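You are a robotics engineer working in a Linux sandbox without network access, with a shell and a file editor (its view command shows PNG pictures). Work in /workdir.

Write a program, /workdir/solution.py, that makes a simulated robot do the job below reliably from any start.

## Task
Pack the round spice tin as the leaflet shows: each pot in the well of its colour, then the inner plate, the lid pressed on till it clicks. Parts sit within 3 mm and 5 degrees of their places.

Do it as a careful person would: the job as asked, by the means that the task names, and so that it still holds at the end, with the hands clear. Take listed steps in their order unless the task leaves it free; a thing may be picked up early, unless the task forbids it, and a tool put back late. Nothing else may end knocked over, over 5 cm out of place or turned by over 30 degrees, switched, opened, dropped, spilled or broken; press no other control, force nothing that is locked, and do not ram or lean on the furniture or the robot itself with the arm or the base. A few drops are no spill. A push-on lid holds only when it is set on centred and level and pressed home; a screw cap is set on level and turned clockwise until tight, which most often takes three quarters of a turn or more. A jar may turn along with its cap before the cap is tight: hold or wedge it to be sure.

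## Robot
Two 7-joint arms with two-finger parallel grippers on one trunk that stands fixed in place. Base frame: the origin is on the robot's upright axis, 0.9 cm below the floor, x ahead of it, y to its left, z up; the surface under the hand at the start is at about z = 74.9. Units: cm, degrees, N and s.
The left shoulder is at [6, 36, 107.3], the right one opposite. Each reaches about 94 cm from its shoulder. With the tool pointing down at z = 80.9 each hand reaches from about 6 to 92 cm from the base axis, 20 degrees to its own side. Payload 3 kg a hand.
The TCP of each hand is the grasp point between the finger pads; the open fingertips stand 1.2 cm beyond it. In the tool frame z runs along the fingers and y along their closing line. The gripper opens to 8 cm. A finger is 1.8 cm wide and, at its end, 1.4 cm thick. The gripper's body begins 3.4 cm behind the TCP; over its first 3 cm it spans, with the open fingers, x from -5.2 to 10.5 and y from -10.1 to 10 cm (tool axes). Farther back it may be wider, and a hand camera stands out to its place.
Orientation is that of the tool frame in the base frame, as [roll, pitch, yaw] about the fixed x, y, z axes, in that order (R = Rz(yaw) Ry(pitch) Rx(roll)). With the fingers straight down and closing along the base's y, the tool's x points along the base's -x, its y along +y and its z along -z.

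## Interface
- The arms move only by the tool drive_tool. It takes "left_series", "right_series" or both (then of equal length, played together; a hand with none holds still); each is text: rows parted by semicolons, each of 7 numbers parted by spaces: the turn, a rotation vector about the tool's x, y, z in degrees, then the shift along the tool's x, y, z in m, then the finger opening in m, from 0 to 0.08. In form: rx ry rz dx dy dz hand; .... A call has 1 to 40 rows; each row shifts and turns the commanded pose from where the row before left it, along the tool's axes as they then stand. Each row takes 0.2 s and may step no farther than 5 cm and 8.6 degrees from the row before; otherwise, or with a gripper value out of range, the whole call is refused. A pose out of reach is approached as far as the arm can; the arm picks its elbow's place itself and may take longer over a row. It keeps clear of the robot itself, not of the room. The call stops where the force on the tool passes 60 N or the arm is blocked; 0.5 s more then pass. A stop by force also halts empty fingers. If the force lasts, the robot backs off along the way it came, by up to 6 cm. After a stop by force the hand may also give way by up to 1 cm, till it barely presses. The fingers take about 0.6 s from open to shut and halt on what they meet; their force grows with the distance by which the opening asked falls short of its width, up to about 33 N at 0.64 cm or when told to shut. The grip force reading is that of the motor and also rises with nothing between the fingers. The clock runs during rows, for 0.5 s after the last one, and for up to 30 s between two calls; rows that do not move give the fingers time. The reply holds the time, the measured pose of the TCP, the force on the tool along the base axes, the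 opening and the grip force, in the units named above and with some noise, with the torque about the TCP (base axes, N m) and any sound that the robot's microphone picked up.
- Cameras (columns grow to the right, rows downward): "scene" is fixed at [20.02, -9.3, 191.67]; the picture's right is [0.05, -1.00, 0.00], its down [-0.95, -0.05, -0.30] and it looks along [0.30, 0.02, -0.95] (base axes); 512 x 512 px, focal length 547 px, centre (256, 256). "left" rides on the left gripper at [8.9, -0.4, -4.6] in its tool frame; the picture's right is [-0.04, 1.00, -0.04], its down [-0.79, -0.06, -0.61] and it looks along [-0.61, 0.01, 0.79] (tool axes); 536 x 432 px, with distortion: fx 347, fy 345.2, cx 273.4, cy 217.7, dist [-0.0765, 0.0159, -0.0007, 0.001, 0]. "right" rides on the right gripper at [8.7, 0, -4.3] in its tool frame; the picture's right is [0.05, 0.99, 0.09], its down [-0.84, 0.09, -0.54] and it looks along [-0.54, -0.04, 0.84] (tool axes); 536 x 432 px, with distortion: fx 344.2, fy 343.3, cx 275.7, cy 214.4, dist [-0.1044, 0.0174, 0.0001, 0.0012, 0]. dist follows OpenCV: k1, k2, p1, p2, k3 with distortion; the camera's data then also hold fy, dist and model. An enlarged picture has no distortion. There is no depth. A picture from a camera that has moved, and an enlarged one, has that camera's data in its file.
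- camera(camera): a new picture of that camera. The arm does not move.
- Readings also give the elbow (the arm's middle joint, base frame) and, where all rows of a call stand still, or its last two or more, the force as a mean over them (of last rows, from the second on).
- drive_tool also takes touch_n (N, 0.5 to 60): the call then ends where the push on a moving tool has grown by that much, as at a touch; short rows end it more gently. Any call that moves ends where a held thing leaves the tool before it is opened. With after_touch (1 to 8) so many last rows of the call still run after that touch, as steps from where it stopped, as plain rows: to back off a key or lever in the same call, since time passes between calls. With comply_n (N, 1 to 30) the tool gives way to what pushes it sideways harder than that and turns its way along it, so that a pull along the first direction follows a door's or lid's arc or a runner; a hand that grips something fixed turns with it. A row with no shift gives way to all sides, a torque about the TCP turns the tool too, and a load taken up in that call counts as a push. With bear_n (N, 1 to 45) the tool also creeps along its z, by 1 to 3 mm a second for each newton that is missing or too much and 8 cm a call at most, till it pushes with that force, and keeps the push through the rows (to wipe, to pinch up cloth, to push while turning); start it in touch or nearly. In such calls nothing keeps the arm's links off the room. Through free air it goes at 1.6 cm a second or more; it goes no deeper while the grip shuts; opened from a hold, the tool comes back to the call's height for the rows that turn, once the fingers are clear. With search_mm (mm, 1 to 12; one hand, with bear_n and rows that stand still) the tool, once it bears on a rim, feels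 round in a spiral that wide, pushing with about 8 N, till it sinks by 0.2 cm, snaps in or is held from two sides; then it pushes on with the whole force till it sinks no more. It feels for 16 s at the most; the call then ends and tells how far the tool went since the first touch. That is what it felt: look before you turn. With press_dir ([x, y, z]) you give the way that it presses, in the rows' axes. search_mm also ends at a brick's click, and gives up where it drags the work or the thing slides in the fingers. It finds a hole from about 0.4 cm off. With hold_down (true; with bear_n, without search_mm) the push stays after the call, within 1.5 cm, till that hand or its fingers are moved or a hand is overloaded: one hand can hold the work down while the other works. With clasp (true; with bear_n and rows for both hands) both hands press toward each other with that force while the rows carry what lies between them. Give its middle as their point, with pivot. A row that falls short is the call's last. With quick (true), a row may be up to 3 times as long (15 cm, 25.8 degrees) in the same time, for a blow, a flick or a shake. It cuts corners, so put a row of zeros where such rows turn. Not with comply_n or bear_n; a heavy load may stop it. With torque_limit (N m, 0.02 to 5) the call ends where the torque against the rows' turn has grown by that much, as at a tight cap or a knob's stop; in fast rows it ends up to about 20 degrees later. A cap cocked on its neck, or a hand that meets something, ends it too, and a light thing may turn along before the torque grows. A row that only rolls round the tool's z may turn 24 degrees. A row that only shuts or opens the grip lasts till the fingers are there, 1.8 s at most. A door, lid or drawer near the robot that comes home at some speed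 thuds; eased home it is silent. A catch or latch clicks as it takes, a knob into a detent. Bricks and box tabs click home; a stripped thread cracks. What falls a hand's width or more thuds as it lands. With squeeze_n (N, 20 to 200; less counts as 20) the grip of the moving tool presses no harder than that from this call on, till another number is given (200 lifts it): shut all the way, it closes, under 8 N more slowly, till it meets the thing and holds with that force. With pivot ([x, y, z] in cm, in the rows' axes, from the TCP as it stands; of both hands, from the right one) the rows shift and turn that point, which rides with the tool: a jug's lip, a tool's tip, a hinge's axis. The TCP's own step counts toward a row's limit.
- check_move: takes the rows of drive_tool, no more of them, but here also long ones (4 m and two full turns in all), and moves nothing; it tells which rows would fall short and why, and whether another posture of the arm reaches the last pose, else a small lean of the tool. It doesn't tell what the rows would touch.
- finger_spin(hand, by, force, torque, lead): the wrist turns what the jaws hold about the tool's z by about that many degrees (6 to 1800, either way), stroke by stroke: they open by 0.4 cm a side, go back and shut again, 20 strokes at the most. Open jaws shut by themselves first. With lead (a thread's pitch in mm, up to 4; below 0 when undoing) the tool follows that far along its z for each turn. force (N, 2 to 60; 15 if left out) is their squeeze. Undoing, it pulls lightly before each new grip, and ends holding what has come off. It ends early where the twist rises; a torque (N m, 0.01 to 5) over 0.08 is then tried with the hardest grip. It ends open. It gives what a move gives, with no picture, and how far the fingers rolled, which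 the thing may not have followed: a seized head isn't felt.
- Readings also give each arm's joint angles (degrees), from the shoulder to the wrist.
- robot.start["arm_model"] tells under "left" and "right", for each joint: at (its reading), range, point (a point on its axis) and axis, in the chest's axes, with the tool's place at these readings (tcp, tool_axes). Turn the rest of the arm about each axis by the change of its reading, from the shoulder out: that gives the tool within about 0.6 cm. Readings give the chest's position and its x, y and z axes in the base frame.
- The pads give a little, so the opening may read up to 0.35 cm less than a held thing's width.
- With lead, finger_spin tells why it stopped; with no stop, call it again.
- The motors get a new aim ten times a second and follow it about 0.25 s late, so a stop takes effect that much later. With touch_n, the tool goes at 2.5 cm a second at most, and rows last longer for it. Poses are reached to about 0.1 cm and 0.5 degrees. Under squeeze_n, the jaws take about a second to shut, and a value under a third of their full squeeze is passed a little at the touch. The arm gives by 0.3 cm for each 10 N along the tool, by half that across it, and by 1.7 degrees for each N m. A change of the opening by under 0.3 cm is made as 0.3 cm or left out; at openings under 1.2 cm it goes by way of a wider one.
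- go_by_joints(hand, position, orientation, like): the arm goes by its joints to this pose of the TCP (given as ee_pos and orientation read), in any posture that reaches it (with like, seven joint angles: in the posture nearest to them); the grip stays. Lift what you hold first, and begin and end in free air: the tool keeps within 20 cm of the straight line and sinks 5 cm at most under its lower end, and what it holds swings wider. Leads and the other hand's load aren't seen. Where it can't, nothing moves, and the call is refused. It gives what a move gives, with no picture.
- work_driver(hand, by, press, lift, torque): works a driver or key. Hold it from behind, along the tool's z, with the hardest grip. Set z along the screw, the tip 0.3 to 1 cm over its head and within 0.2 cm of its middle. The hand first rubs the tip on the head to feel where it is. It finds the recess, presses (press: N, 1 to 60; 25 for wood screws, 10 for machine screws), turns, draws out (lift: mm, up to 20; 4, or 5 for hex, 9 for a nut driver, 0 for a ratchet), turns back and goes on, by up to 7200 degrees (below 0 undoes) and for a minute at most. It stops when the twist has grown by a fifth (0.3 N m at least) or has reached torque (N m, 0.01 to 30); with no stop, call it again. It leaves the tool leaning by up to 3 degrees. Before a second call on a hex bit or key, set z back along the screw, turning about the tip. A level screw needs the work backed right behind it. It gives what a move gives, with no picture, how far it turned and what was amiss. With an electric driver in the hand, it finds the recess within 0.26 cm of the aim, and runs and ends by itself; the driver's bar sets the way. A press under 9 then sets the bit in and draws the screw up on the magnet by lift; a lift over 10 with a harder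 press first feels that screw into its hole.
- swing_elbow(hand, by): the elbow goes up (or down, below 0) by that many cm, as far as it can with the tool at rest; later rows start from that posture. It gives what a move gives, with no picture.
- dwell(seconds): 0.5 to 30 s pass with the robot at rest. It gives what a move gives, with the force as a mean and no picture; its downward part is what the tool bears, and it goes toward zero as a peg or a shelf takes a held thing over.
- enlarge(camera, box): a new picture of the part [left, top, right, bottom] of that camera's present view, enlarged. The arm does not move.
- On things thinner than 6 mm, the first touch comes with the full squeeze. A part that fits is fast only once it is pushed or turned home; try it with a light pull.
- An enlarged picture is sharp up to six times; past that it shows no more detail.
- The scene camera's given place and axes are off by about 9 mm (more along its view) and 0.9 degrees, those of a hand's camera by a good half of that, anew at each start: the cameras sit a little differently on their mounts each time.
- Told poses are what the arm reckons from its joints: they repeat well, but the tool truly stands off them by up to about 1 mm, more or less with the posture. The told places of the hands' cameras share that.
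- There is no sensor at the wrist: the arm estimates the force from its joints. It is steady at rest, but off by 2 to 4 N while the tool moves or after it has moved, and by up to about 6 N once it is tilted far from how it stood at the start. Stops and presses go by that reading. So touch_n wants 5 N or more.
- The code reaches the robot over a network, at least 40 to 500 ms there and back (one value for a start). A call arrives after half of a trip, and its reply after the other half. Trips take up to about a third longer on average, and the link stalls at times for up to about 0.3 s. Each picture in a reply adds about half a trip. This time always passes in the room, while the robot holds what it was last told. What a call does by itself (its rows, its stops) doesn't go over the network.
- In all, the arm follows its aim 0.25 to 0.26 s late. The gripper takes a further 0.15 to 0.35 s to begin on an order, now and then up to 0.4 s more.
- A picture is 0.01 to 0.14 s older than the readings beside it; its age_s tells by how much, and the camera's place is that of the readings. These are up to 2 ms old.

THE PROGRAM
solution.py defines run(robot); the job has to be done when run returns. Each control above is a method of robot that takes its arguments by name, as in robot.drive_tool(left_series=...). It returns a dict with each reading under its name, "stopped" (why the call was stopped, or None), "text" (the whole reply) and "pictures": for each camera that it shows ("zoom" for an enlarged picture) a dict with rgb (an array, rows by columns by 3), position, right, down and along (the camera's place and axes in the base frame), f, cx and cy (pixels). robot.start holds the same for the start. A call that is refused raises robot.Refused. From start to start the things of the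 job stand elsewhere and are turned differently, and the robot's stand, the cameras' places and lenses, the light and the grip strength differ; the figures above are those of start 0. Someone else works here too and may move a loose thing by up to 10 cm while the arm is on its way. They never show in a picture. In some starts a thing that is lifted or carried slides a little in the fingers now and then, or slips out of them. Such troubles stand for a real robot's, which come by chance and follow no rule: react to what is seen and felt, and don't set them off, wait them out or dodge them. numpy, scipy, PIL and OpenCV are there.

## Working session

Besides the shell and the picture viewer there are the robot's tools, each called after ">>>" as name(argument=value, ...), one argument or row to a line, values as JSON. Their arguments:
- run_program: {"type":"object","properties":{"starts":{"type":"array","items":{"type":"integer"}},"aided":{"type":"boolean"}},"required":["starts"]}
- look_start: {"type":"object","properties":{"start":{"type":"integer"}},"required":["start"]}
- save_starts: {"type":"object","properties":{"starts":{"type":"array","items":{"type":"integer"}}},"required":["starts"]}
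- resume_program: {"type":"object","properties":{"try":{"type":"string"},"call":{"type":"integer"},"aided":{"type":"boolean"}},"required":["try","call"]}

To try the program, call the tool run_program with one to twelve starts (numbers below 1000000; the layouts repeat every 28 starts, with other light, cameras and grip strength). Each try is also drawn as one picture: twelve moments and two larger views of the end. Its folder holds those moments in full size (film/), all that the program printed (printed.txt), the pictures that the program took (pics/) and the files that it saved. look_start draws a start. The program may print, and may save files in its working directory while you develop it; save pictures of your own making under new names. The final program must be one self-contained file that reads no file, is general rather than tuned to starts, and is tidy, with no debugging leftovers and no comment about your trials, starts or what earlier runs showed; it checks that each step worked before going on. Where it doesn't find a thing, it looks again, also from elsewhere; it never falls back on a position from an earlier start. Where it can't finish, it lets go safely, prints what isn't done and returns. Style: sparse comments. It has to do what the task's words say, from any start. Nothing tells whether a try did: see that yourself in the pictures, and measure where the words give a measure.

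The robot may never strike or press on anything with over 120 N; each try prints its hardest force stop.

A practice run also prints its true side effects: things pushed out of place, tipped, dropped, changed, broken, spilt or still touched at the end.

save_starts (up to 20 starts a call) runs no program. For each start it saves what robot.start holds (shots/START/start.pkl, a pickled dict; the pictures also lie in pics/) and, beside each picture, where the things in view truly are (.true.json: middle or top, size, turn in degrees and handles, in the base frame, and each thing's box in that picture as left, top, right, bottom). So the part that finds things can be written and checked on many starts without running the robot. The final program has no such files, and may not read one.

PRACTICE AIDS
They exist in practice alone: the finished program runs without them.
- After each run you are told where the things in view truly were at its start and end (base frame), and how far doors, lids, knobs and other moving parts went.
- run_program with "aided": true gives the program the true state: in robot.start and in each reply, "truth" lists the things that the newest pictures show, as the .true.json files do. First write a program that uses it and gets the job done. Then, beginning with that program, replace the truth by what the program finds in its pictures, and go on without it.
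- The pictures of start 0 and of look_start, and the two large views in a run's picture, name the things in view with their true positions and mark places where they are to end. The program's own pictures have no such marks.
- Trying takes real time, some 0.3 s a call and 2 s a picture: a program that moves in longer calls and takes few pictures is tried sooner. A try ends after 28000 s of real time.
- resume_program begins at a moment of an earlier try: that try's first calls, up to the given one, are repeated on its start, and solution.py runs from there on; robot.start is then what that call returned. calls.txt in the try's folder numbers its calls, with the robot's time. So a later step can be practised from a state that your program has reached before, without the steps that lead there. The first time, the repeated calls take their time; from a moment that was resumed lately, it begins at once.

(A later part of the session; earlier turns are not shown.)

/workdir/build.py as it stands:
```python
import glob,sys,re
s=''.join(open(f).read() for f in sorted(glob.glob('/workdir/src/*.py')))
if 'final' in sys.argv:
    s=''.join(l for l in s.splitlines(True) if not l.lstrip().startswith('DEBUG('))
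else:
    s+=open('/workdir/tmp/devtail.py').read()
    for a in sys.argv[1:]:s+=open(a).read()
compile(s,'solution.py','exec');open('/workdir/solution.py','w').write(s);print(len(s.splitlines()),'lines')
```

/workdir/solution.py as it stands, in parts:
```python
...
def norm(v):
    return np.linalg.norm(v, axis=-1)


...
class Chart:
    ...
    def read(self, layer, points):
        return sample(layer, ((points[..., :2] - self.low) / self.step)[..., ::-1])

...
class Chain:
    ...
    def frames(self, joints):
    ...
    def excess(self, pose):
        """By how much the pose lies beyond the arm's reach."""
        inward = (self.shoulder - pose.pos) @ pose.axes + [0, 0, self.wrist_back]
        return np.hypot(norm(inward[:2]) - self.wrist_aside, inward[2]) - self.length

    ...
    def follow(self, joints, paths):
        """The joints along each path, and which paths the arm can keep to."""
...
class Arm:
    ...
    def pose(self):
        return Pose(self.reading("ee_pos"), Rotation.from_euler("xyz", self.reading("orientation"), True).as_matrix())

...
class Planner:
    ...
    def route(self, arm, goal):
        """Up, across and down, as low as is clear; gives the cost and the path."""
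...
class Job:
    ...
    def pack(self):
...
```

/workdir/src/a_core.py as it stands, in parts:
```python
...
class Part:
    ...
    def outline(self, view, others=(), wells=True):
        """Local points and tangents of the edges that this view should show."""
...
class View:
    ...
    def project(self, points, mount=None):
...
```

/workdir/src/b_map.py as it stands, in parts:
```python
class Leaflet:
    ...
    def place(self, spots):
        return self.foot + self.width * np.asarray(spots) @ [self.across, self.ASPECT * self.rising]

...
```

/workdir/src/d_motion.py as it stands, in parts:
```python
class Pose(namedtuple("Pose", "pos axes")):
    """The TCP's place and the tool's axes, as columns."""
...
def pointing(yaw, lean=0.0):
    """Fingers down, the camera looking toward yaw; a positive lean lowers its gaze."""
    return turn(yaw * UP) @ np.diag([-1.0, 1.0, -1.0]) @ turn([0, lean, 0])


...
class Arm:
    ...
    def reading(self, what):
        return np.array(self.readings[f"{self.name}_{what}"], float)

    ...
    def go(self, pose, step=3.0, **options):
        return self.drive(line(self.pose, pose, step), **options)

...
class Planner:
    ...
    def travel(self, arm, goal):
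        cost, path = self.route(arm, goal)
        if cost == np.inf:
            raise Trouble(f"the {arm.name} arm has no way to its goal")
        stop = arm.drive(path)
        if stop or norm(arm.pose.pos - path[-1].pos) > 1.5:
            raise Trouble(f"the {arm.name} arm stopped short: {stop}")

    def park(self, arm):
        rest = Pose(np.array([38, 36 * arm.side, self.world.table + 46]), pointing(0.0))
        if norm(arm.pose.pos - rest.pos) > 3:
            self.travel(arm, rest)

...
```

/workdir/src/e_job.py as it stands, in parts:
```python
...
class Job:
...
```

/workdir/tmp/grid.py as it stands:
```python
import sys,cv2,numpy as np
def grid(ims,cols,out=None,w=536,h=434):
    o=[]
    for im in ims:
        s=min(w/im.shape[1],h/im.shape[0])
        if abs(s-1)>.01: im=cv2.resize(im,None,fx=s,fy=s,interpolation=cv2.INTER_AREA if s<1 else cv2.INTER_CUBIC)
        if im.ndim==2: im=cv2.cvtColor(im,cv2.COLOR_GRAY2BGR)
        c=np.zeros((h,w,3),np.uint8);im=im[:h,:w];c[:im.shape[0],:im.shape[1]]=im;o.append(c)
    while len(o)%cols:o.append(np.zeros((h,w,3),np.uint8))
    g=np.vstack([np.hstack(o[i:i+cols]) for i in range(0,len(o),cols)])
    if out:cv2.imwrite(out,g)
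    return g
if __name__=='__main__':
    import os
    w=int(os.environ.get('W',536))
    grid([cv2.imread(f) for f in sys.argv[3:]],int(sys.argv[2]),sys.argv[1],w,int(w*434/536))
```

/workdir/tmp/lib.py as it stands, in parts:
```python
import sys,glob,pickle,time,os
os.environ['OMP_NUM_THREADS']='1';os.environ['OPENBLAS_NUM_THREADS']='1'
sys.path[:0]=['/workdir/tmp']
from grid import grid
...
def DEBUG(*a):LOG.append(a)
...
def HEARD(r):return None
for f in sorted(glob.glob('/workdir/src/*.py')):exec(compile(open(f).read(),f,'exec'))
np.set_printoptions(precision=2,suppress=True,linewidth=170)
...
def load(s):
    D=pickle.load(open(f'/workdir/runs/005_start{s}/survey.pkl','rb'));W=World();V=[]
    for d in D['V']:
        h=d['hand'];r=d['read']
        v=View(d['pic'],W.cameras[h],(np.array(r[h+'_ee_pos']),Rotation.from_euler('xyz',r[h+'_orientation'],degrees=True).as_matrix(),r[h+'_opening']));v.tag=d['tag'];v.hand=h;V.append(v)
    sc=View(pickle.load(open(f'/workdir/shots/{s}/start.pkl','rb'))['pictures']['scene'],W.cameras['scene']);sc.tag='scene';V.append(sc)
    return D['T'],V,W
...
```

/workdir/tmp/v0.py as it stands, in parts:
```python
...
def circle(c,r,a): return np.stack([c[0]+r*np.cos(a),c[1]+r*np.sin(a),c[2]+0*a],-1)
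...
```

```bash
cd /workdir && f(){ sed 's/; the commanded pose.*//; s/stopped in //; s/the force on the tool changed by as much as was asked/TOUCH/' | cut -c1-190; }; grep -A26 -m1 "grasp black" runs/010_start1/log.txt | f; echo; tail -32 runs/010_start6/log.txt | f; grep -B3 -A5 TROUBLE runs/010_start{6,8,9}/log.txt -h | f
```

```text
 49 grasp black 0.46 left 21.15 0.00 True
 49  route left 0.00 0.00 0.00
 50   drive left 18 [78.43 24.78 87.33] [0.01 0.05 -0.10] [0.20 0.30 -0.60] 3.95
 51  see black 0.74 0.78 [0.05 -0.10 0.00] err[-0.02 -0.07 0.19] tilt 0
 52   drive left 3 [78.48 24.61 82.28] [0.00 -0.02 0.08] [-0.30 1.60 1.10] 3.95
 53  see black 0.70 0.66 [0.00 0.04 0.00] err[-0.02 -0.03 0.19] tilt 0
 54   drive left 8 [78.43 24.68 79.53] [-0.05 0.01 -0.07] [-0.50 -0.30 -0.90] 3.95
 55   drive left 3 [78.42 24.68 79.53] [-0.01 0.00 0.00] [-0.60 -0.40 -1.10] 1.53
 56   drive left 4 [78.38 24.71 81.96] [-0.04 0.03 -0.07] [-0.20 1.30 -1.20] 1.53
 56  route left 0.00 0.00 0.00
 57   drive left 11 [72.79 22.66 90.29] [15.33 6.11 -0.04] [0.20 -0.90 -1.60] 0.00 row 5 (left hand): the held thing left the tool
 57 TROUBLE black the left arm stopped short: row 5 (left hand): the held thing left the tool
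 58   drive left 3 [72.83 22.63 90.30] [0.04 -0.03 0.01] [-1.00 -0.90 -0.60] 3.20
 59   drive left 1 [72.85 22.60 90.40] [0.02 -0.03 -0.01] [-0.50 -1.10 -0.60] 3.20
 59  route left 0.00 0.00 0.00
 60   drive left 13 [65.07 24.07 106.53] [-0.10 0.02 -0.04] [-0.80 1.50 -0.40] 3.20
 61  again True err[-0.03 -0.02 0.19] tilt 0
 61 grasp black 0.33 left 6.16 0.00 True
 61  route left 0.00 0.00 0.00
 62   drive left 13 [79.51 24.53 87.47] [0.04 -0.05 0.04] [-0.90 0.10 0.30] 3.90
 63  see black 0.73 0.89 [-0.03 -0.03 0.00] err[-0.06 -0.04 0.19] tilt 0
 64   drive left 3 [79.49 24.52 82.22] [0.05 -0.04 0.02] [-0.40 1.00 0.50] 3.90
 65  see black 0.70 0.65 [0.02 0.00 0.00] err[-0.05 -0.04 0.19] tilt 0
 66   drive left 8 [79.39 24.61 79.51] [-0.06 0.05 -0.09] [-1.20 -0.30 -0.60] 3.90
 67   drive left 3 [79.39 24.61 79.53] [0.00 0.00 0.02] [-1.30 -0.30 -0.60] 1.53
 68   drive left 4 [79.40 24.60 81.99] [0.01 -0.01 -0.04] [-0.10 -0.20 -0.20] 1.53
 68  route left 0.00 0.00 0.00

237   drive left 3 [55.88 27.28 76.24] [-0.01 0.00 0.01] [-1.20 -0.30 0.20] 2.21
238   drive left 4 [55.99 27.20 78.71] [0.11 -0.08 -0.03] [0.20 1.20 -2.80] 2.21
238  route left 0.00 0.00 0.00
239   drive left 12 [62.53 3.17 86.54] [-0.08 0.01 0.04] [-0.50 -1.80 -2.30] 2.21
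240  load 0.99 [-0.05 0.00 2.54] [0.03 0.03 2.52] 0.23 err[-0.00 -0.01 0.04] tilt 0
241   drive left 3 [62.73 3.14 85.51] [0.04 0.01 0.02] [0.20 -0.20 -2.40] 2.21
242   drive left 2 [62.63 3.17 85.13] [-0.06 0.04 0.14] [-0.40 -0.80 -2.00] 2.18 row 2 (left hand): TOUCH
242  left 1.31
243   drive left 5 [63.51 3.30 84.84] [0.88 0.13 -0.29] [0.70 -0.60 -2.60] 2.18 row 5 (left hand): it sank and bears again, or is held from two sides
243  searched [0.82 0.17 1.02]
244   drive left 3 [63.54 3.31 84.84] [0.03 0.01 0.25] [-1.60 1.00 3.00] 2.18
245   drive left 3 [63.55 3.31 84.83] [0.01 0.00 0.24] [-3.40 2.30 7.40] 2.18
246   drive left 3 [63.58 3.31 84.83] [0.03 0.00 0.25] [-4.70 2.80 10.70] 2.18
247   drive left 3 [63.61 3.28 84.83] [0.03 -0.03 0.25] [-5.00 3.40 16.60] 2.18
248   drive left 3 [63.61 3.28 84.83] [0.00 0.00 0.25] [-6.70 4.50 20.50] 2.18
249   drive left 3 [63.62 3.27 84.82] [0.01 -0.01 0.24] [-9.10 6.00 25.90] 2.18
250   drive left 3 [63.64 3.26 84.72] [0.02 -0.01 0.15] [-9.50 6.60 28.50] 2.18
251   drive left 3 [63.68 3.24 84.57] [0.04 -0.02 0.10] [-8.10 5.10 30.10] 2.18
252   drive left 3 [63.70 3.25 84.40] [0.02 0.01 0.08] [-8.70 4.80 31.60] 2.21
253   drive left 3 [63.73 3.25 84.29] [0.03 0.00 0.14] [-10.00 5.70 33.00] 2.21
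254   drive left 3 [63.73 3.25 84.28] [0.00 0.00 0.24] [-12.40 7.00 37.50] 2.21
255   drive left 3 [63.73 3.25 84.28] [0.00 0.00 0.25] [-14.70 8.30 41.90] 2.21
256   drive left 7 [63.72 3.25 84.27] [-0.01 0.00 -1.27] [-4.40 2.80 18.80] 2.18
257   drive left 3 [63.64 3.26 84.26] [-0.08 0.01 -0.57] [0.20 0.40 6.30] 2.18
258   drive left 1 [63.61 3.27 84.26] [-0.03 0.01 -0.19] [-1.40 0.70 4.20] 2.18
259   drive left 1 [63.60 3.27 84.26] [-0.01 0.00 -0.10] [-0.20 -0.40 4.30] 2.18
260   drive left 3 [63.57 3.25 84.26] [-0.03 -0.02 0.00] [-0.30 -0.50 0.50] 3.20
261   drive left 10 [63.53 3.29 98.10] [-0.04 0.04 -0.16] [-1.90 0.50 -0.40] 3.20
262  placed 0.23 [0.23 0.12 0.08] 14.54 err[-0.99 -0.02 -0.35] tilt 6
262  route left 0 0.00 0.00
263   drive left 21 [37.96 36.01 119.59] [-0.04 0.01 -0.11] [-1.10 -0.90 -0.40] 3.20
real 551 cpu 23 calls 263 pics 75
120  relay 3.19 [47.97 -12.00 78.97]
120  route right 3.00 0.00 0.00
121   drive right 16 [47.89 -12.04 81.52] [-0.08 -0.04 0.05] [-0.90 1.00 1.80] 0.00 row 16 (right hand): the held thing left the tool
121 TROUBLE red the right arm stopped short: row 16 (right hand): the held thing left the tool
122   drive right 3 [47.89 -12.02 81.53] [0.00 0.02 0.01] [-1.10 0.60 1.80] 3.20
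123   drive right 3 [47.87 -12.07 89.70] [-0.02 -0.05 -0.00] [1.10 -0.60 -1.90] 3.20
123  route right 0.00 0.00 0.00
124   drive right 28 [43.75 -11.40 106.82] [-0.01 0.01 -0.04] [-0.40 -1.20 -0.60] 3.20
125  again True err[0.01 -0.04 0.03] tilt 0
--
 77   drive right 8 [52.89 -46.41 78.60] [-0.02 0.01 -0.02] [1.20 -1.20 2.30] 3.89
 78   drive right 3 [52.89 -46.41 78.61] [0.00 0.00 0.01] [1.10 -1.10 2.50] 1.49
 79   drive right 4 [52.88 -46.37 81.10] [-0.01 0.04 -0.01] [2.20 0.30 -0.30] 0.00 row 4 (right hand): the held thing left the tool
 79 TROUBLE pink the right arm stopped short: row 4 (right hand): the held thing left the tool
 80   drive right 3 [52.89 -46.37 81.09] [0.01 0.00 -0.01] [2.20 0.30 -0.40] 3.21
 81   drive right 3 [52.84 -46.42 89.44] [-0.05 -0.05 -0.05] [2.90 -0.40 1.00] 3.21
 81  route right 0.00 0.00 0.00
 82   drive right 11 [44.79 -44.47 106.00] [0.08 0.05 0.03] [2.30 -1.00 1.50] 3.21
 83  again True err[0.08 0.11 0.12] tilt 0
--
 71   drive right 3 [48.66 -46.95 82.36] [0.01 -0.02 0.06] [0.40 -1.00 -0.40] 3.84
 72  see pink 0.01 0.00 [0.50 0.43 0.00] err[-7.64 -4.40 0.17] tilt 0
 72  again False err[-8.15 -4.83 0.17] tilt 0
 72 TROUBLE pink it isn't where it was
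 73   drive right 3 [48.72 -46.96 90.82] [0.06 -0.01 -0.00] [2.00 -0.80 -0.80] 3.84
 73  route right 0.00 0.00 0.00
 74   drive right 12 [42.63 -43.87 108.07] [-0.05 0.11 0.03] [3.70 -2.00 -1.50] 3.84
 75  again True err[0.07 0.04 0.17] tilt 0
 75 grasp pink 0.34 right -6.78 0.00 True
```

```bash
cd /workdir && cat > tmp/lg <<'E'
#!/bin/bash
# lg run from to [grep -v pattern]
awk -v a=$2 -v b=$3 '($1+0>=a && $1+0<=b)' /workdir/runs/$1/log.txt | grep -Ev "${4:-route}" | sed 's/; the commanded pose[^[]*//; s/stopped in //; s/the force on the tool changed by as much as was asked/TOUCH/; s/  drive left/L/; s/  drive right/R/; s/ (left hand)//; s/ (right hand)//' | cut -c1-180
E
chmod +x tmp/lg; grep -h -E "left -?[0-9]+\.[0-9]+$|placed|searched" runs/010_start6/log.txt | tail -8; tmp/lg 010_start6 222 231; for s in 2 3 5 7 8 9; do echo "== $s"; grep -h -E " left -?[0-9]+\.[0-9]+$|searched" runs/010_start$s/log.txt | awk '{printf "%s ",$3}'; echo; grep -h " load " runs/010_start$s/log.txt | awk '{gsub(/[\[\]]/,""); d=($4-$7)^2+($5-$8)^2+($6-$9)^2; if(d>0.03||$10>2.5||$3<0.6||$NF>0)print}'; grep -h snap runs/010_start$s/log.txt|cut -c1-100; grep -h "tin 6\|tin [0-5] " runs/010_start$s/log.txt | sed 's/{.*}//'; done
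cat > tmp/replay.py <<'E'
import sys,glob,pickle,os
os.environ['OMP_NUM_THREADS']='1';os.environ['OPENBLAS_NUM_THREADS']='1'
sys.path[:0]=['/workdir/tmp']
from grid import grid
class End(BaseException):pass
class Fake:
    class Refused(Exception):pass
    def __init__(s,run,upto):
        s.start,s.rec=pickle.load(open(f'/workdir/runs/{run}/rec.pkl','rb'));s.k=0;s.upto=min(upto,len(s.rec))
    def __getattr__(s,n):
        def call(**kw):
            if s.k>=s.upto:raise End
            m,k,r=s.rec[s.k];s.k+=1
            if m!=n:print('DIVERGED at',s.k,m,n);raise End
            return r
        return call
def replay(run,upto=10**6,current=False):
    g={'__name__':'sol'}
    src=''.join(open(f).read() for f in sorted(glob.glob('/workdir/src/*.py')))+open('/workdir/tmp/devtail.py').read() if current else open(f'/workdir/runs/{run}/solution.py').read()
    open('/tmp/sol.py','w').write(src);exec(compile(src,'/tmp/sol.py','exec'),g);g['np'].set_printoptions(precision=2,suppress=True,linewidth=170)
    f=Fake(run,upto);job=g['Job'](g['_Proxy'](f))
    try:job.pack()
    except End:pass
    except g['Trouble'] as e:g['exc']=e;print('Trouble',e)
    g['job']=job;g['rec']=f.rec
    return g
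E
cat > tmp/a.py <<'E'
from replay import *
for run in('010_start4','010_start10'):
    g=replay(run);globals().update(g)
    tb=exc.__traceback__
    while tb.tb_next:tb=tb.tb_next
    L=tb.tb_frame.f_locals;arm,goal=L['arm'],L['goal'];c,path=job.planner.route(arm,goal)
    tr,k=arm.chain.follow(arm.joints,[path]);tool=arm.chain.frames(tr[0])[0]
    for p,q,x in list(zip(path,tr[0],tool.pos))[::2]:print(p.pos,np.degrees(q).round(),norm(x-p.pos).round(2),arm.chain.excess(p).round(1))
E
cd tmp; python3 a.py
```

```text
208  left 0.07
212  placed 0.90 [-0.07 -0.05 -0.04] 0.46 err[0.02 -0.13 -0.06] tilt 0
225  left 1.51
226  searched [-0.24 -0.24 0.80]
230  placed 0.66 [0.04 -0.09 0.18] 3.42 err[0.14 0.05 -0.64] tilt 9
242  left 1.31
243  searched [0.82 0.17 1.02]
262  placed 0.23 [0.23 0.12 0.08] 14.54 err[-0.99 -0.02 -0.35] tilt 6
222  load 0.87 [-0.08 0.00 1.87] [-0.03 -0.06 1.85] 0.38 err[-0.08 -0.03 0.09] tilt 0
223 R 3 [62.62 3.16 84.92] [-0.02 -0.06 0.11] [-1.00 0.70 -3.00] 1.64
224 R 2 [62.67 3.24 84.26] [0.03 0.02 -0.05] [0.00 0.00 -1.20] 1.64
225 R 26 [62.58 3.21 82.94] [-0.06 -0.01 2.21] [0.00 0.60 -1.00] 1.64 row 12: TOUCH
225  left 1.51
226 R 5 [62.40 2.98 82.23] [-0.18 -0.23 -0.71] [1.40 1.70 -2.80] 1.64 row 5: it sank and bears again, or is held from two sides['the right tool went since the first touch: [-0.19, 
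226  searched [-0.24 -0.24 0.80]
227 R 1 [62.40 2.98 82.23] [0.00 0.00 -0.10] [0.10 1.60 -3.10] 1.64
228 R 3 [62.40 3.02 82.33] [0.00 0.04 0.10] [-0.80 1.20 -1.90] 2.63
229 R 10 [62.39 2.93 96.29] [-0.01 -0.09 -0.04] [0.10 1.80 -2.80] 2.63
230  placed 0.66 [0.04 -0.09 0.18] 3.42 err[0.14 0.05 -0.64] tilt 9
230 grasp lid 0.49 left 4.92 0.00 True
231 R 22 [37.87 -36.02 119.65] [-0.13 -0.02 -0.05] [1.60 2.10 -1.80] 2.63
== 2
0.05 0.05 0.21 0.04 0.11 
145  load 0.73 -0.05 0.00 5.16 0.06 -0.05 4.98 1.25 err0.12 -0.08 0.07 tilt 0
 84 tin 6 73.66 1.01  err[-0.00 -0.07 -0.04] tilt 0
== 3
-0.05 0.07 -0.14 -0.07 0.07 -0.12 0.03 1.56 [-0.06 0.24 
 96  load 0.95 0.05 0.00 4.87 -0.00 -0.04 5.20 0.88 err-0.02 0.04 0.14 tilt 1
129  load 0.89 -0.03 0.00 4.95 -0.14 0.03 5.03 1.05 err0.01 0.03 0.00 tilt 1
200  load 0.77 -0.00 0.00 1.92 0.02 -0.19 1.74 1.19 err0.02 -0.10 0.29 tilt 0
219  load 0.87 -0.05 0.00 2.52 -0.29 0.01 2.58 0.63 err0.28 -0.04 -0.01 tilt 0
233   drive left 2 [56.16 -1.50 83.35] [-0.03 0.02 0.01] [-9.10 11.10 38.80] 2.19 ['heard: snap']
 66 tin 6 73.30 0.94  err[0.05 0.03 0.10] tilt 0
== 5
0.13 0.01 -0.01 0.06 0.04 0.00 0.13 0.07 -0.01 
172  load 0.66 0.03 0.00 5.17 0.26 0.14 5.09 2.26 err0.04 0.25 0.16 tilt 0
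236   drive left 13 [60.98 0.86 84.24] [-0.07 -0.02 0.69] [-0.20 1.00 -3.30] 2.41 stopped in row 11 
 54 tin 6 73.53 1.02  err[0.07 0.19 0.05] tilt 0
== 7
0.07 0.06 0.15 0.71 [0.13 0.00 0.01 0.03 2.28 [0.12 0.21 
114  load 0.73 -0.06 0.00 5.38 0.05 0.12 5.30 2.13 err-0.05 0.09 0.07 tilt 0
131  load 0.49 0.05 0.00 5.39 0.38 0.16 5.42 1.60 err0.27 0.37 0.59 tilt 1
149  load 0.89 0.06 0.00 5.41 0.03 -0.08 5.62 0.17 err-0.03 0.06 0.04 tilt 0
236   drive left 3 [66.14 2.46 85.94] [-0.04 0.01 0.17] [-7.50 2.30 23.10] 2.49 ['heard: snap']
 52 tin 6 74.98 1.04  err[0.01 0.05 0.02] tilt 0
== 8
0.06 0.05 0.06 0.02 0.04 0.02 0.25 2.62 [-0.32 0.12 
207  load 0.81 0.02 0.00 5.09 0.01 0.04 4.96 3.65 err-0.07 0.22 0.23 tilt 0
224  load 0.58 -0.10 0.00 1.89 0.08 -0.34 1.88 1.78 err-0.42 0.01 0.44 tilt 0
254   drive right 2 [58.88 -3.31 84.04] [-0.04 -0.01 0.04] [-8.20 -3.60 39.40] 2.32 ['heard: snap']
 70 tin 6 73.49 0.99  err[-0.01 0.07 0.11] tilt 0
== 9
0.03 0.03 0.03 0.02 0.09 0.10 0.03 0.01 0.17 
102  load 0.89 -0.03 0.00 4.84 -0.01 -0.05 4.83 0.90 err-0.01 0.03 0.10 tilt 1
260   drive right 3 [69.63 0.22 84.69] [-0.02 -0.02 0.14] [-7.60 -3.60 18.80] 2.16 ['heard: snap']
 66 tin 6 74.82 0.92  err[0.01 0.03 0.14] tilt 0
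Trouble the left arm has no way to its goal
[ 37.96  35.94 119.28] [ 15. -45. -11. 140.  -8.  84.   8.] 0.0 -31.3
[ 42.1   31.38 119.28] [ 15. -33.  -7. 131.  -2.  86.  20.] 0.0 -27.0
[ 46.25  26.82 119.28] [ 15. -21.  -4. 122.   4.  88.  32.] 0.0 -22.4
[ 50.39  22.27 119.28] [ 16. -11.  -3. 111.   9.  90.  43.] 0.0 -18.1
[ 54.53  17.71 119.28] [ 16.  -1.  -2. 101.  16.  91.  54.] 0.0 -14.1
[ 58.68  13.15 119.28] [17.  7. -1. 92. 22. 91. 65.] 0.0 -10.8
[ 62.82   8.59 119.28] [18. 15. -1. 82. 29. 89. 76.] 0.0 -8.0
[ 66.96   4.04 119.28] [19. 23. -0. 74. 34. 84. 87.] 0.0 -5.7
[ 71.11  -0.52 119.28] [20. 30.  0. 65. 39. 77. 97.] 0.0 -3.7
[ 75.25  -5.08 119.28] [ 23.  39.   0.  54.  41.  70. 107.] 0.0 -1.7
[ 78.88  -9.32 119.28] [ 26.  50.  -1.  40.  42.  62. 114.] 0.01 -0.0
[ 79.39  -9.64 116.47] [ 27.  51.  -2.  42.  44.  60. 114.] 0.0 -0.2
[ 79.39  -9.64 110.84] [ 27.  49.  -1.  52.  47.  53. 109.] 0.0 -1.5
Trouble the right arm has no way to its goal
[ 74.08 -67.01 111.49] [-40.  50.  38.  43. -30.  96. -50.] 0.0 -0.2
[ 72.   -66.06 117.26] [-40.  46.  39.  41. -29. 101. -51.] 0.0 0.0
[ 71.07 -64.43 120.15] [-40.  43.  39.  41. -28. 104. -47.] 0.0 -0.0
[ 65.06 -59.26 120.15] [-59.  21.  48.  78. -17.  89. -38.] 0.0 -6.6
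[ 59.05 -54.09 120.15] [-70.   1.  51.  98.  -1.  82. -38.] 0.0 -12.9
[ 53.03 -48.92 120.15] [-70. -20.  47. 113.  14.  82. -42.] 0.0 -18.7
[ 47.02 -43.75 120.15] [-65. -36.  41. 124.  22.  86. -40.] 0.0 -24.0
[ 41.01 -38.58 120.15] [-59. -51.  36. 133.  27.  92. -36.] 0.0 -28.6
[ 38.   -36.   120.15] [-56. -58.  34. 136.  29.  95. -33.] 0.0 -30.5
```

```bash
cd /workdir/tmp && cat >> replay.py <<'E'
def draw(view,parts,others=(),k=1,text=''):
    import cv2,numpy as np
    im=cv2.resize(view.rgb.clip(0,255).astype(np.uint8)[...,::-1],None,fx=k,fy=k,interpolation=cv2.INTER_CUBIC)
    for p,c in zip(parts,[(0,255,0),(0,0,255),(255,255,0),(255,0,255)]*5):
        l=p.outline(view,others)[0]
        if len(l):
            for u in view.project(p.place(l)):cv2.circle(im,tuple(int(v) for v in (u+.5)*k),1 if k>1.2 else 0,c,-1)
    cv2.putText(im,text,(5,im.shape[0]-8),0,.6,(255,255,255),2);return im
E
cat > a.py <<'E'
from replay import *
from multiprocessing import Pool
def f(a):
    g=replay('010_start%d'%a[0],a[1]);job=g['job'];arm=[x for x in job.arms if x.load][0]
    v=g['View'](arm.readings['pictures'][arm.name],arm.camera,(*arm.pose,arm.reading('opening')))
    return draw(v,[arm.held],k=1.5,text=str(a))
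grid(Pool(2).map(f,[(7,131),(5,172),(8,207),(8,224),(3,200),(3,219)]),2,'g.png',804,648)
E
python3 a.py
```

```text
green pot: it is out of reach; trying again
pink pot: the right arm stopped short: stopped in row 4 (right hand): the held thing left the tool; the commanded pose is now the measured one; trying again
pink pot: the right arm stopped short: stopped in row 4 (right hand): the held thing left the tool; the commanded pose is now the measured one; trying again
```

View /workdir/tmp/g.png

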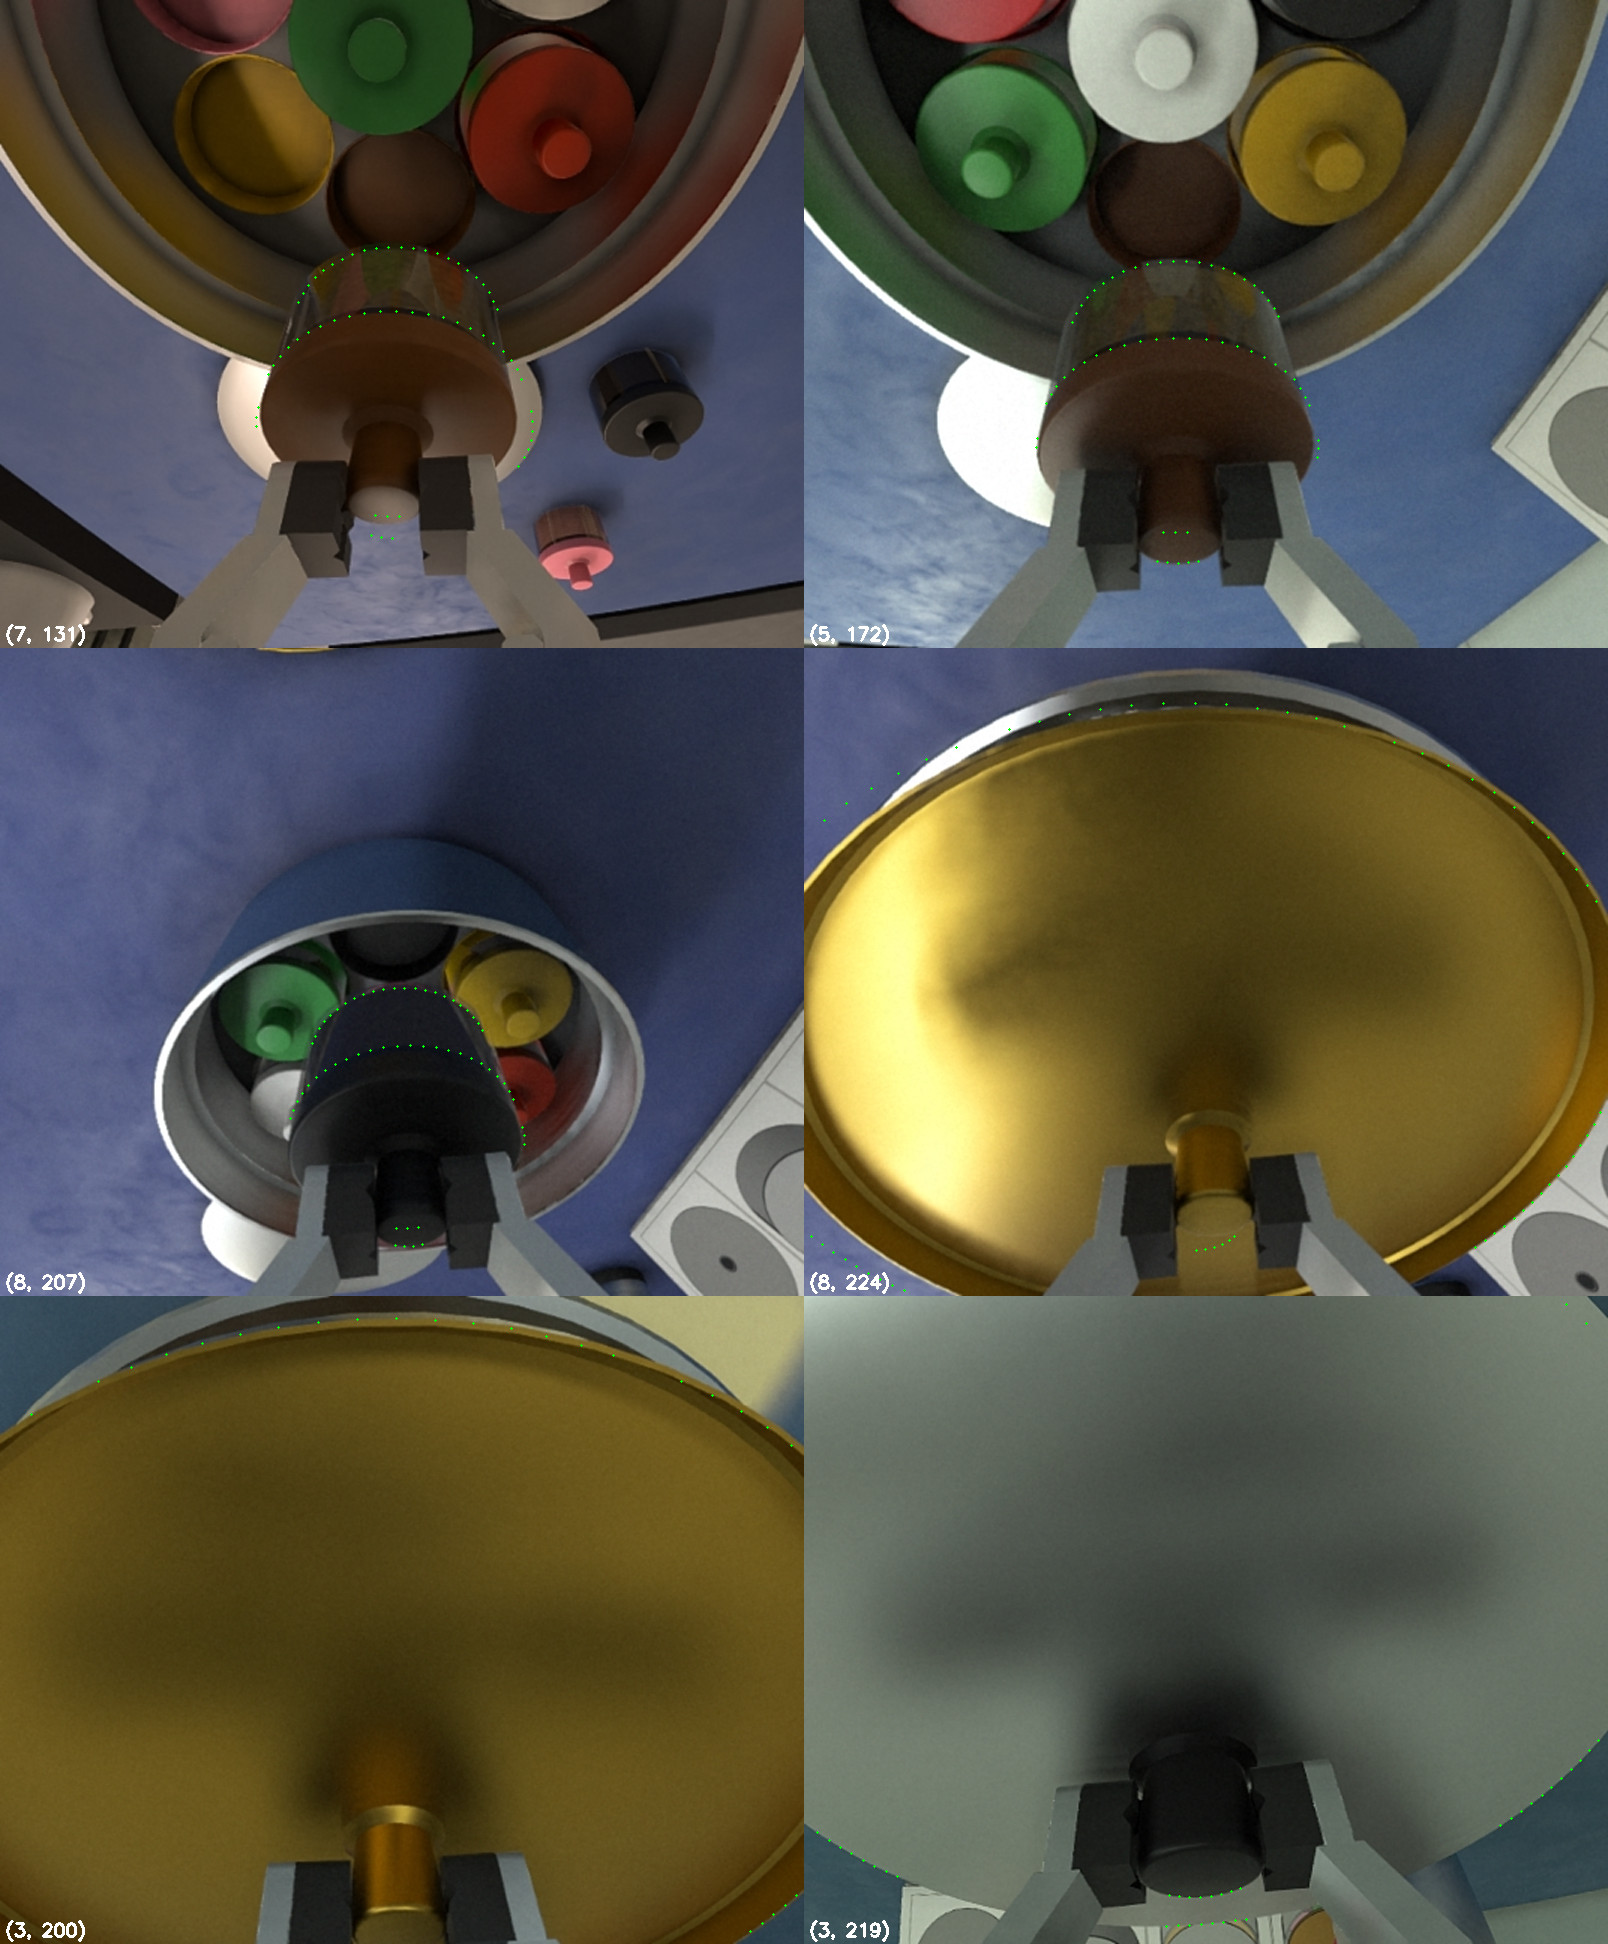

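```bash
cd /workdir/tmp && cat > slides.py <<'E'
import pickle,sys,glob,numpy as np
from scipy.spatial.transform import Rotation as R
np.set_printoptions(precision=2,suppress=True)
for d in sorted(glob.glob('/workdir/runs/%s_*'%sys.argv[1])):
    st,rec=pickle.load(open(d+'/rec.pkl','rb'));hold=None;tot=0;n=0
    for i,(m,kw,r) in enumerate(rec,1):
        if m!='drive_tool':continue
        h='left' if 'left_series' in kw else 'right';shut=float(kw[h+'_series'].split()[-1])==0
        T={t['name']:t for t in r['truth']};p=np.array(r[h+'_ee_pos']);M=R.from_euler('xyz',r[h+'_orientation'],True).as_matrix()
        if hold and h!=hold[3]:continue
        if not shut:hold=None;continue
        if not T:continue
        if not hold:
            name=min(T,key=lambda k:np.linalg.norm(T[k]['centre']-p));hold=[name,(T[name]['centre']-p)@M,r['time'],h];n+=1;tl=r['time'];continue
        tot+=r['time']-tl;tl=r['time']
        if hold[0] not in T:continue
        t=T[hold[0]];rel=(t['centre']-p)@M
        if np.linalg.norm(rel-hold[1])>.17 or 'left the' in (r['stopped'] or ''):print(d[-7:],i,hold[0],rel-hold[1],'tilt',t['tilt'],'t %.1f'%(r['time']-hold[2]),'z',p[2],(r['stopped'] or '').split(': ')[-1][:25],[l for l in r['text'].split('\n') if 'heard' in l])
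        hold[1]=rel
    print('  ',d[-7:],n,'holds %.0f s'%tot)
E
python3 slides.py 010; ./lg 010_start5 232 240;  ./lg 010_start7 131 140; ./lg 010_start7 212 222 | grep -v see
```

```text
_start1 57 mustard pot [-6.83 -0.4  10.84] tilt 0 t 3.3 z 90.29 the held thing left the t []
_start1 69 mustard pot [-6.21  2.47 10.32] tilt 139 t 4.3 z 90.23 the held thing left the t ['heard: thud']
   _start1 2 holds 8 s
   start10 0 holds 0 s
   start11 0 holds 0 s
   start12 0 holds 0 s
   _start2 6 holds 99 s
_start3 94 salt pot [ 0.02 -0.01  0.35] tilt 0 t 1.5 z 80.62  []
   _start3 9 holds 186 s
   _start4 0 holds 0 s
_start5 117 rock salt pot [ 0.11 -0.08 -0.11] tilt 0 t 1.6 z 81.11  []
_start5 135 mustard pot [ 0.1  -0.18  0.03] tilt 0 t 6.0 z 89.64  []
_start5 153 turmeric pot [ 0.05 -0.16 -0.04] tilt 0 t 5.3 z 89.63  []
_start5 171 ajwain pot [-0.22  0.08 -0.01] tilt 0 t 5.7 z 89.66  []
   _start5 11 holds 183 s
_start6 121 chilli pot [-1.02 -0.11  2.37] tilt 0 t 5.5 z 81.52 the held thing left the t []
_start6 241 spice tin lid [-0.01 -0.07  0.57] tilt 2 t 6.1 z 85.51  []
_start6 252 spice tin lid [ 0.02 -0.01 -0.17] tilt 6 t 26.6 z 84.4  []
   _start6 10 holds 176 s
_start7 130 ajwain pot [-0.   -0.04  0.55] tilt 1 t 5.6 z 91.54  []
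   _start7 10 holds 184 s
_start8 79 rock salt pot [-0.03  0.06  2.49] tilt 0 t 1.8 z 81.1 the held thing left the t []
_start8 223 brass inner plate [-0.08  0.06  0.34] tilt 0 t 4.9 z 85.88  []
   _start8 11 holds 182 s
_start9 202 mustard pot [-0.18 -0.07  0.28] tilt 0 t 5.4 z 82.6  []
_start9 215 mustard pot [0.03 0.04 0.24] tilt 0 t 4.7 z 89.78  []
   _start9 11 holds 171 s
232  load 0.90 [-0.03 0.00 2.57] [-0.00 -0.00 2.56] 0.57 err[0.03 0.12 0.08] tilt 0
233 L 3 [61.05 0.82 85.90] [0.00 -0.06 -0.06] [-0.60 0.20 -2.70] 2.41
234 L 1 [61.06 0.94 85.48] [0.01 0.06 0.02] [-0.10 0.10 -3.00] 2.41
235 L 3 [61.05 0.87 85.24] [0.00 -0.01 -0.02] [0.10 -0.10 -1.90] 2.41
236 L 13 [60.98 0.86 84.24] [-0.07 -0.02 0.69] [-0.20 1.00 -3.30] 2.41 row 11: TOUCH['heard: snap']
236  left -0.01
237 L 3 [61.03 0.83 84.23] [0.05 -0.03 0.24] [-2.60 3.50 2.80] 2.41
238 L 3 [61.03 0.83 84.23] [0.00 0.00 0.25] [-3.90 3.00 7.90] 2.41
239 L 3 [61.03 0.83 84.23] [0.00 0.00 0.25] [-5.80 4.60 13.00] 2.41
240 L 3 [61.03 0.83 84.23] [0.00 0.00 0.25] [-6.70 5.10 17.20] 2.41
131  load 0.49 [0.05 0.00 5.39] [0.38 0.16 5.42] 1.60 err[0.27 0.37 0.59] tilt 1
131  tin 0.89 0.88 [-0.01 0.05 0.00] err[0.03 0.08 0.03] tilt 0
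132 L 3 [64.18 -4.24 90.51] [0.03 0.00 0.03] [-0.90 0.30 0.70] 1.51
133 L 17 [64.11 -4.25 83.17] [-0.04 -0.01 0.19] [-1.20 -0.40 3.60] 1.51
134 L 4 [64.28 -4.08 82.62] [0.13 0.16 -0.16] [1.90 2.20 0.70] 1.51
135 L 17 [64.30 -4.04 81.73] [0.15 0.20 1.41] [1.60 2.50 1.20] 1.51 row 11: TOUCH
135  left 0.71
136 L 5 [64.28 -3.89 81.65] [-0.02 0.15 -0.08] [-0.20 0.00 6.90] 1.51 ['the left tool went since the first touch: [-0.02, 0.19, -0.09]']
136  searched [0.13 0.35 0.63]
137 L 1 [64.27 -3.88 81.66] [-0.01 0.01 -0.09] [0.90 -0.10 6.20] 1.51
138 L 3 [64.28 -3.86 81.65] [0.01 0.02 -0.01] [-0.20 1.20 0.70] 2.49
139 L 7 [64.17 -3.89 91.27] [-0.11 -0.03 -0.38] [0.60 0.00 0.00] 2.49
140  placed 0.84 [-0.11 0.08 0.03] 2.27 err[0.04 0.07 0.11] tilt 0
140 grasp yellow 0.52 left -101.03 0.00 True
212 L 26 [65.93 2.46 85.85] [0.03 -0.01 2.98] [1.60 0.20 -2.30] 1.82 row 7: TOUCH
212  left 2.28
213 L 5 [66.02 2.40 83.58] [0.09 -0.06 -2.27] [0.10 -0.90 0.10] 1.82 row 5: it sank and bears again, or is held from two sides['the left tool went since the first touch: [0.0, -0.0
213  searched [0.12 -0.07 0.01]
214 L 1 [66.01 2.39 83.60] [-0.01 -0.01 -0.08] [0.30 -0.40 -0.80] 1.82
215 L 3 [66.01 2.44 83.70] [0.00 0.05 0.10] [0.60 -0.60 0.30] 2.80
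216 L 10 [66.01 2.44 97.65] [0.00 0.00 -0.05] [0.20 1.40 -1.00] 2.80
217  placed 1.00 [-0.08 -0.02 0.16] 0.13 err[-0.05 0.03 0.20] tilt 0
217 grasp lid 0.31 left -1.58 0.00 True
218 L 10 [57.80 -18.77 93.06] [0.04 -0.06 -0.01] [-0.60 0.10 0.90] 4.90
220 L 7 [57.79 -18.65 80.18] [0.01 0.06 0.01] [-0.80 -0.40 1.60] 4.90
222 L 8 [57.82 -18.77 77.54] [0.01 -0.04 -0.03] [0.20 0.50 0.90] 4.90
```

```bash
cd /workdir/tmp && cat > a.py <<'E'
import pickle,sys,glob,numpy as np
from scipy.spatial.transform import Rotation as R
np.set_printoptions(precision=2,suppress=True,linewidth=160)
for d in sorted(glob.glob('/workdir/runs/010_start[356789]')):
    st,rec=pickle.load(open(d+'/rec.pkl','rb'));tin=None
    for i,(m,kw,r) in enumerate(rec,1):
        T={t['name']:t for t in r['truth']};tin=T.get('round spice tin',tin)
        if m!='drive_tool':continue
        h='left' if 'left_series' in kw else 'right';t=T.get('brass inner plate')
        if t and tin and np.hypot(*(np.array(t['centre'])-tin['centre'])[:2])<1 and float(kw[h+'_series'].split()[-1])==0 and r[h+'_opening']<2:
            print(d[-1],i,h[0],np.array(t['centre'])-tin['centre'],'round spice tin' in T,t['tilt'],'yaw',round(r[h+'_orientation'][2]),r[h+'_force'],r[h+'_ft_torque'],bool(r['stopped']))
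print(r['truth'][0]);print([r['stopped'] for m,k,r in rec if r['stopped']][0])
E
python3 a.py
```

```text
3 199 r [ 0.  -0.1  7.1] True 0 yaw -165 [-0.2, 0.5, -2.1] [-0.28, -0.04, 0.06] False
3 201 r [0.  0.2 5.9] True 1 yaw -165 [0.1, 0.1, -2.0] [-0.21, 0.03, -0.04] False
3 202 r [0.  0.1 5.3] True 1 yaw -165 [0.2, 0.8, -2.4] [-0.31, 0.13, 0.0] False
3 203 r [0.  0.2 5.3] True 1 yaw -165 [1.2, 1.4, -1.6] [-0.27, 0.17, -0.06] False
3 204 r [0.  0.1 4.1] True 1 yaw -165 [0.1, -0.9, -1.2] [-0.27, -0.04, 0.04] True
3 205 r [-0.1  0.   2.8] True 0 yaw -161 [-0.3, 3.7, 7.1] [-0.24, -0.02, 0.07] False
3 206 r [-0.1  0.   2.8] True 0 yaw -161 [0.6, 4.5, 4.3] [-0.34, -0.06, 0.07] False
5 189 l [-0.1  0.1  7.5] True 0 yaw 180 [-0.2, 1.6, -0.9] [-0.38, -0.05, -0.19] False
5 191 l [0.  0.1 6.4] True 0 yaw 180 [0.3, 0.0, -1.3] [-0.06, 0.01, 0.0] False
5 192 l [0.  0.1 6. ] True 1 yaw 180 [-0.1, 1.0, -1.8] [-0.37, -0.01, 0.07] False
5 193 l [0.  0.  2.9] True 0 yaw 180 [0.4, 0.3, 0.7] [-0.24, 0.08, 0.14] True
5 194 l [0. 0. 3.] True 0 yaw 180 [0.5, 0.9, 0.0] [-0.24, 0.01, 0.0] False
6 221 r [0.2 0.1 7.1] True 0 yaw 180 [0.0, 0.5, -2.6] [-0.02, 0.07, -0.08] False
6 223 r [0.1 0.  6.2] True 0 yaw 180 [-1.0, 0.7, -3.0] [-0.07, -0.1, -0.1] False
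6 224 r [0.2 0.1 5.6] True 1 yaw 180 [0.0, 0.0, -1.2] [0.12, 0.17, 0.04] False
6 225 r [0.1 0.1 4.2] True 7 yaw 180 [0.0, 0.6, -1.0] [-0.07, -0.03, -0.07] True
6 226 r [0.1 0.  3.6] True 9 yaw -176 [1.4, 1.7, -2.8] [-0.32, 0.17, 0.08] True
6 227 r [0.1 0.  3.6] True 9 yaw -176 [0.1, 1.6, -3.1] [-0.19, 0.08, 0.04] False
7 207 l [-0.2  0.   7.6] True 0 yaw 180 [-0.2, -0.4, -3.4] [-0.11, 0.03, -0.19] False
7 209 l [-0.2  0.1  6.6] True 0 yaw 180 [0.1, 0.4, -1.5] [-0.02, -0.04, -0.15] False
7 210 l [-0.1  0.   6.2] True 1 yaw 180 [-1.0, -1.1, -1.5] [0.23, -0.1, -0.11] False
7 211 l [-0.2  0.1  5.8] True 0 yaw 180 [-0.6, -0.2, -2.2] [-0.03, -0.06, -0.09] False
7 212 l [-0.2  0.   5.3] True 1 yaw 180 [1.6, 0.2, -2.3] [-0.12, 0.23, -0.11] True
7 213 l [0. 0. 3.] True 0 yaw 180 [0.1, -0.9, 0.1] [0.0, -0.16, 0.0] True
7 214 l [-0.1  0.   3. ] True 0 yaw 180 [0.3, -0.4, -0.8] [0.01, 0.08, -0.02] False
8 223 l [ 0.  -0.1  6.9] True 0 yaw 105 [-0.7, -0.2, -2.4] [0.13, 0.16, -0.01] False
8 225 l [0.4 0.1 6. ] True 2 yaw 105 [-0.3, -0.1, -2.2] [0.15, 0.2, -0.02] False
8 226 l [ 0.4 -0.1  5.6] True 2 yaw 105 [0.2, -0.2, -2.2] [0.05, 0.17, 0.04] False
8 227 l [ 0.4 -0.1  5.2] True 2 yaw 105 [-1.6, -0.6, -1.1] [-0.07, 0.09, -0.01] True
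8 228 l [ 0.  -0.1  2.9] True 0 yaw 103 [-0.3, 0.0, -2.7] [0.05, 0.11, 0.01] True
8 229 l [ 0.  -0.1  3. ] True 0 yaw 103 [-0.4, -0.4, -2.9] [0.01, 0.11, -0.07] False
9 232 l [0. 0. 7.] True 0 yaw 0 [0.0, -1.5, -3.4] [0.22, 0.09, -0.11] False
9 234 l [ 0.1 -0.1  6.1] True 0 yaw 0 [-1.1, -2.7, -2.1] [0.43, -0.06, -0.03] False
9 235 l [0.  0.  5.4] True 0 yaw 0 [-0.6, -1.6, -1.0] [0.31, -0.01, -0.01] False
9 236 l [ 0.  -0.1  5.3] True 1 yaw 0 [1.1, -3.3, -1.0] [0.47, 0.15, -0.04] False
9 237 l [ 0.  -0.1  2.7] True 0 yaw 0 [0.0, -3.7, -2.2] [0.5, 0.0, 0.0] True
9 238 l [ 0.  -0.1  2.7] True 0 yaw 0 [0.0, -3.7, -2.2] [0.49, 0.0, 0.02] False
{'name': 'round spice tin', 'centre': [69.7, 0.1, 78.7], 'size': [18.5, 18.5, 8.1], 'yaw': 167.0, 'tilt': 0, 'foot_top_z': [74.7, 82.8]}
stopped in row 15 (right hand): the force on the tool changed by as much as was asked; the commanded pose now lies on the row's line, as far along as the tool got
```

```bash
cd /workdir && cat > tmp/x1.py <<'E'


def _run(robot):
    job=Job(robot);L,R=job.arms;job.planner.park(L);a=R
    def st(t,r=None):
        if r:a.readings.update(r)
        DEBUG(t,a.pose.pos,np.degrees(a.joints),a.readings['time'],a.chain.excess(a.pose),r and r['stopped'],r and HEARD(r))
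    job.planner.travel(a,Pose(np.array([42,-6,124.]),pointing(.5,.5)));st('A')
    job.planner.travel(a,Pose(np.array([72,-6,112.]),pointing(0.,0)));st('B')
    st('swing',robot.swing_elbow(hand='right',by=15))
    job.planner.travel(a,Pose(np.array([48,-34,126.]),pointing(0.,0)));st('C')
    st('swing',robot.swing_elbow(hand='right',by=15))
    job.planner.travel(a,Pose(np.array([72,-6,112.]),pointing(0.,0)));st('B')
    q=np.degrees(a.joints);q[0]=24;q[2]=q[4]=0
    st('joints',robot.go_by_joints(hand='right',position=list(a.pose.pos),orientation=list(a.reading('orientation')),like=list(q)))
    job.planner.travel(a,Pose(np.array([75,-36,108.]),pointing(np.pi,.75)));st('D')
    st('swing',robot.swing_elbow(hand='right',by=15))
    a.go(Pose(np.array([91,-36,84.]),pointing(np.pi,.75)));st('E')
    for x in(94,95,95.5,96,96.3,96.6,97):
        a.go(Pose(np.array([x,-36,84.]),pointing(np.pi,.75)),.5);st('F')
    a.go(Pose(np.array([90,-36,86.]),pointing(np.pi,.75)),3);st('back')
    a.go(Pose(np.array([88,-36,88.]),pointing(np.pi,.75)),1);st('back')
    try:st('joints',robot.go_by_joints(hand='right',position=[86,-36,90],orientation=list(a.reading('orientation')),like=[0,45,0,70,0,150,-180]))
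    except Exception as e:DEBUG('x',e)
E
python3 build.py tmp/x1.py
```

```text
1427 lines
```

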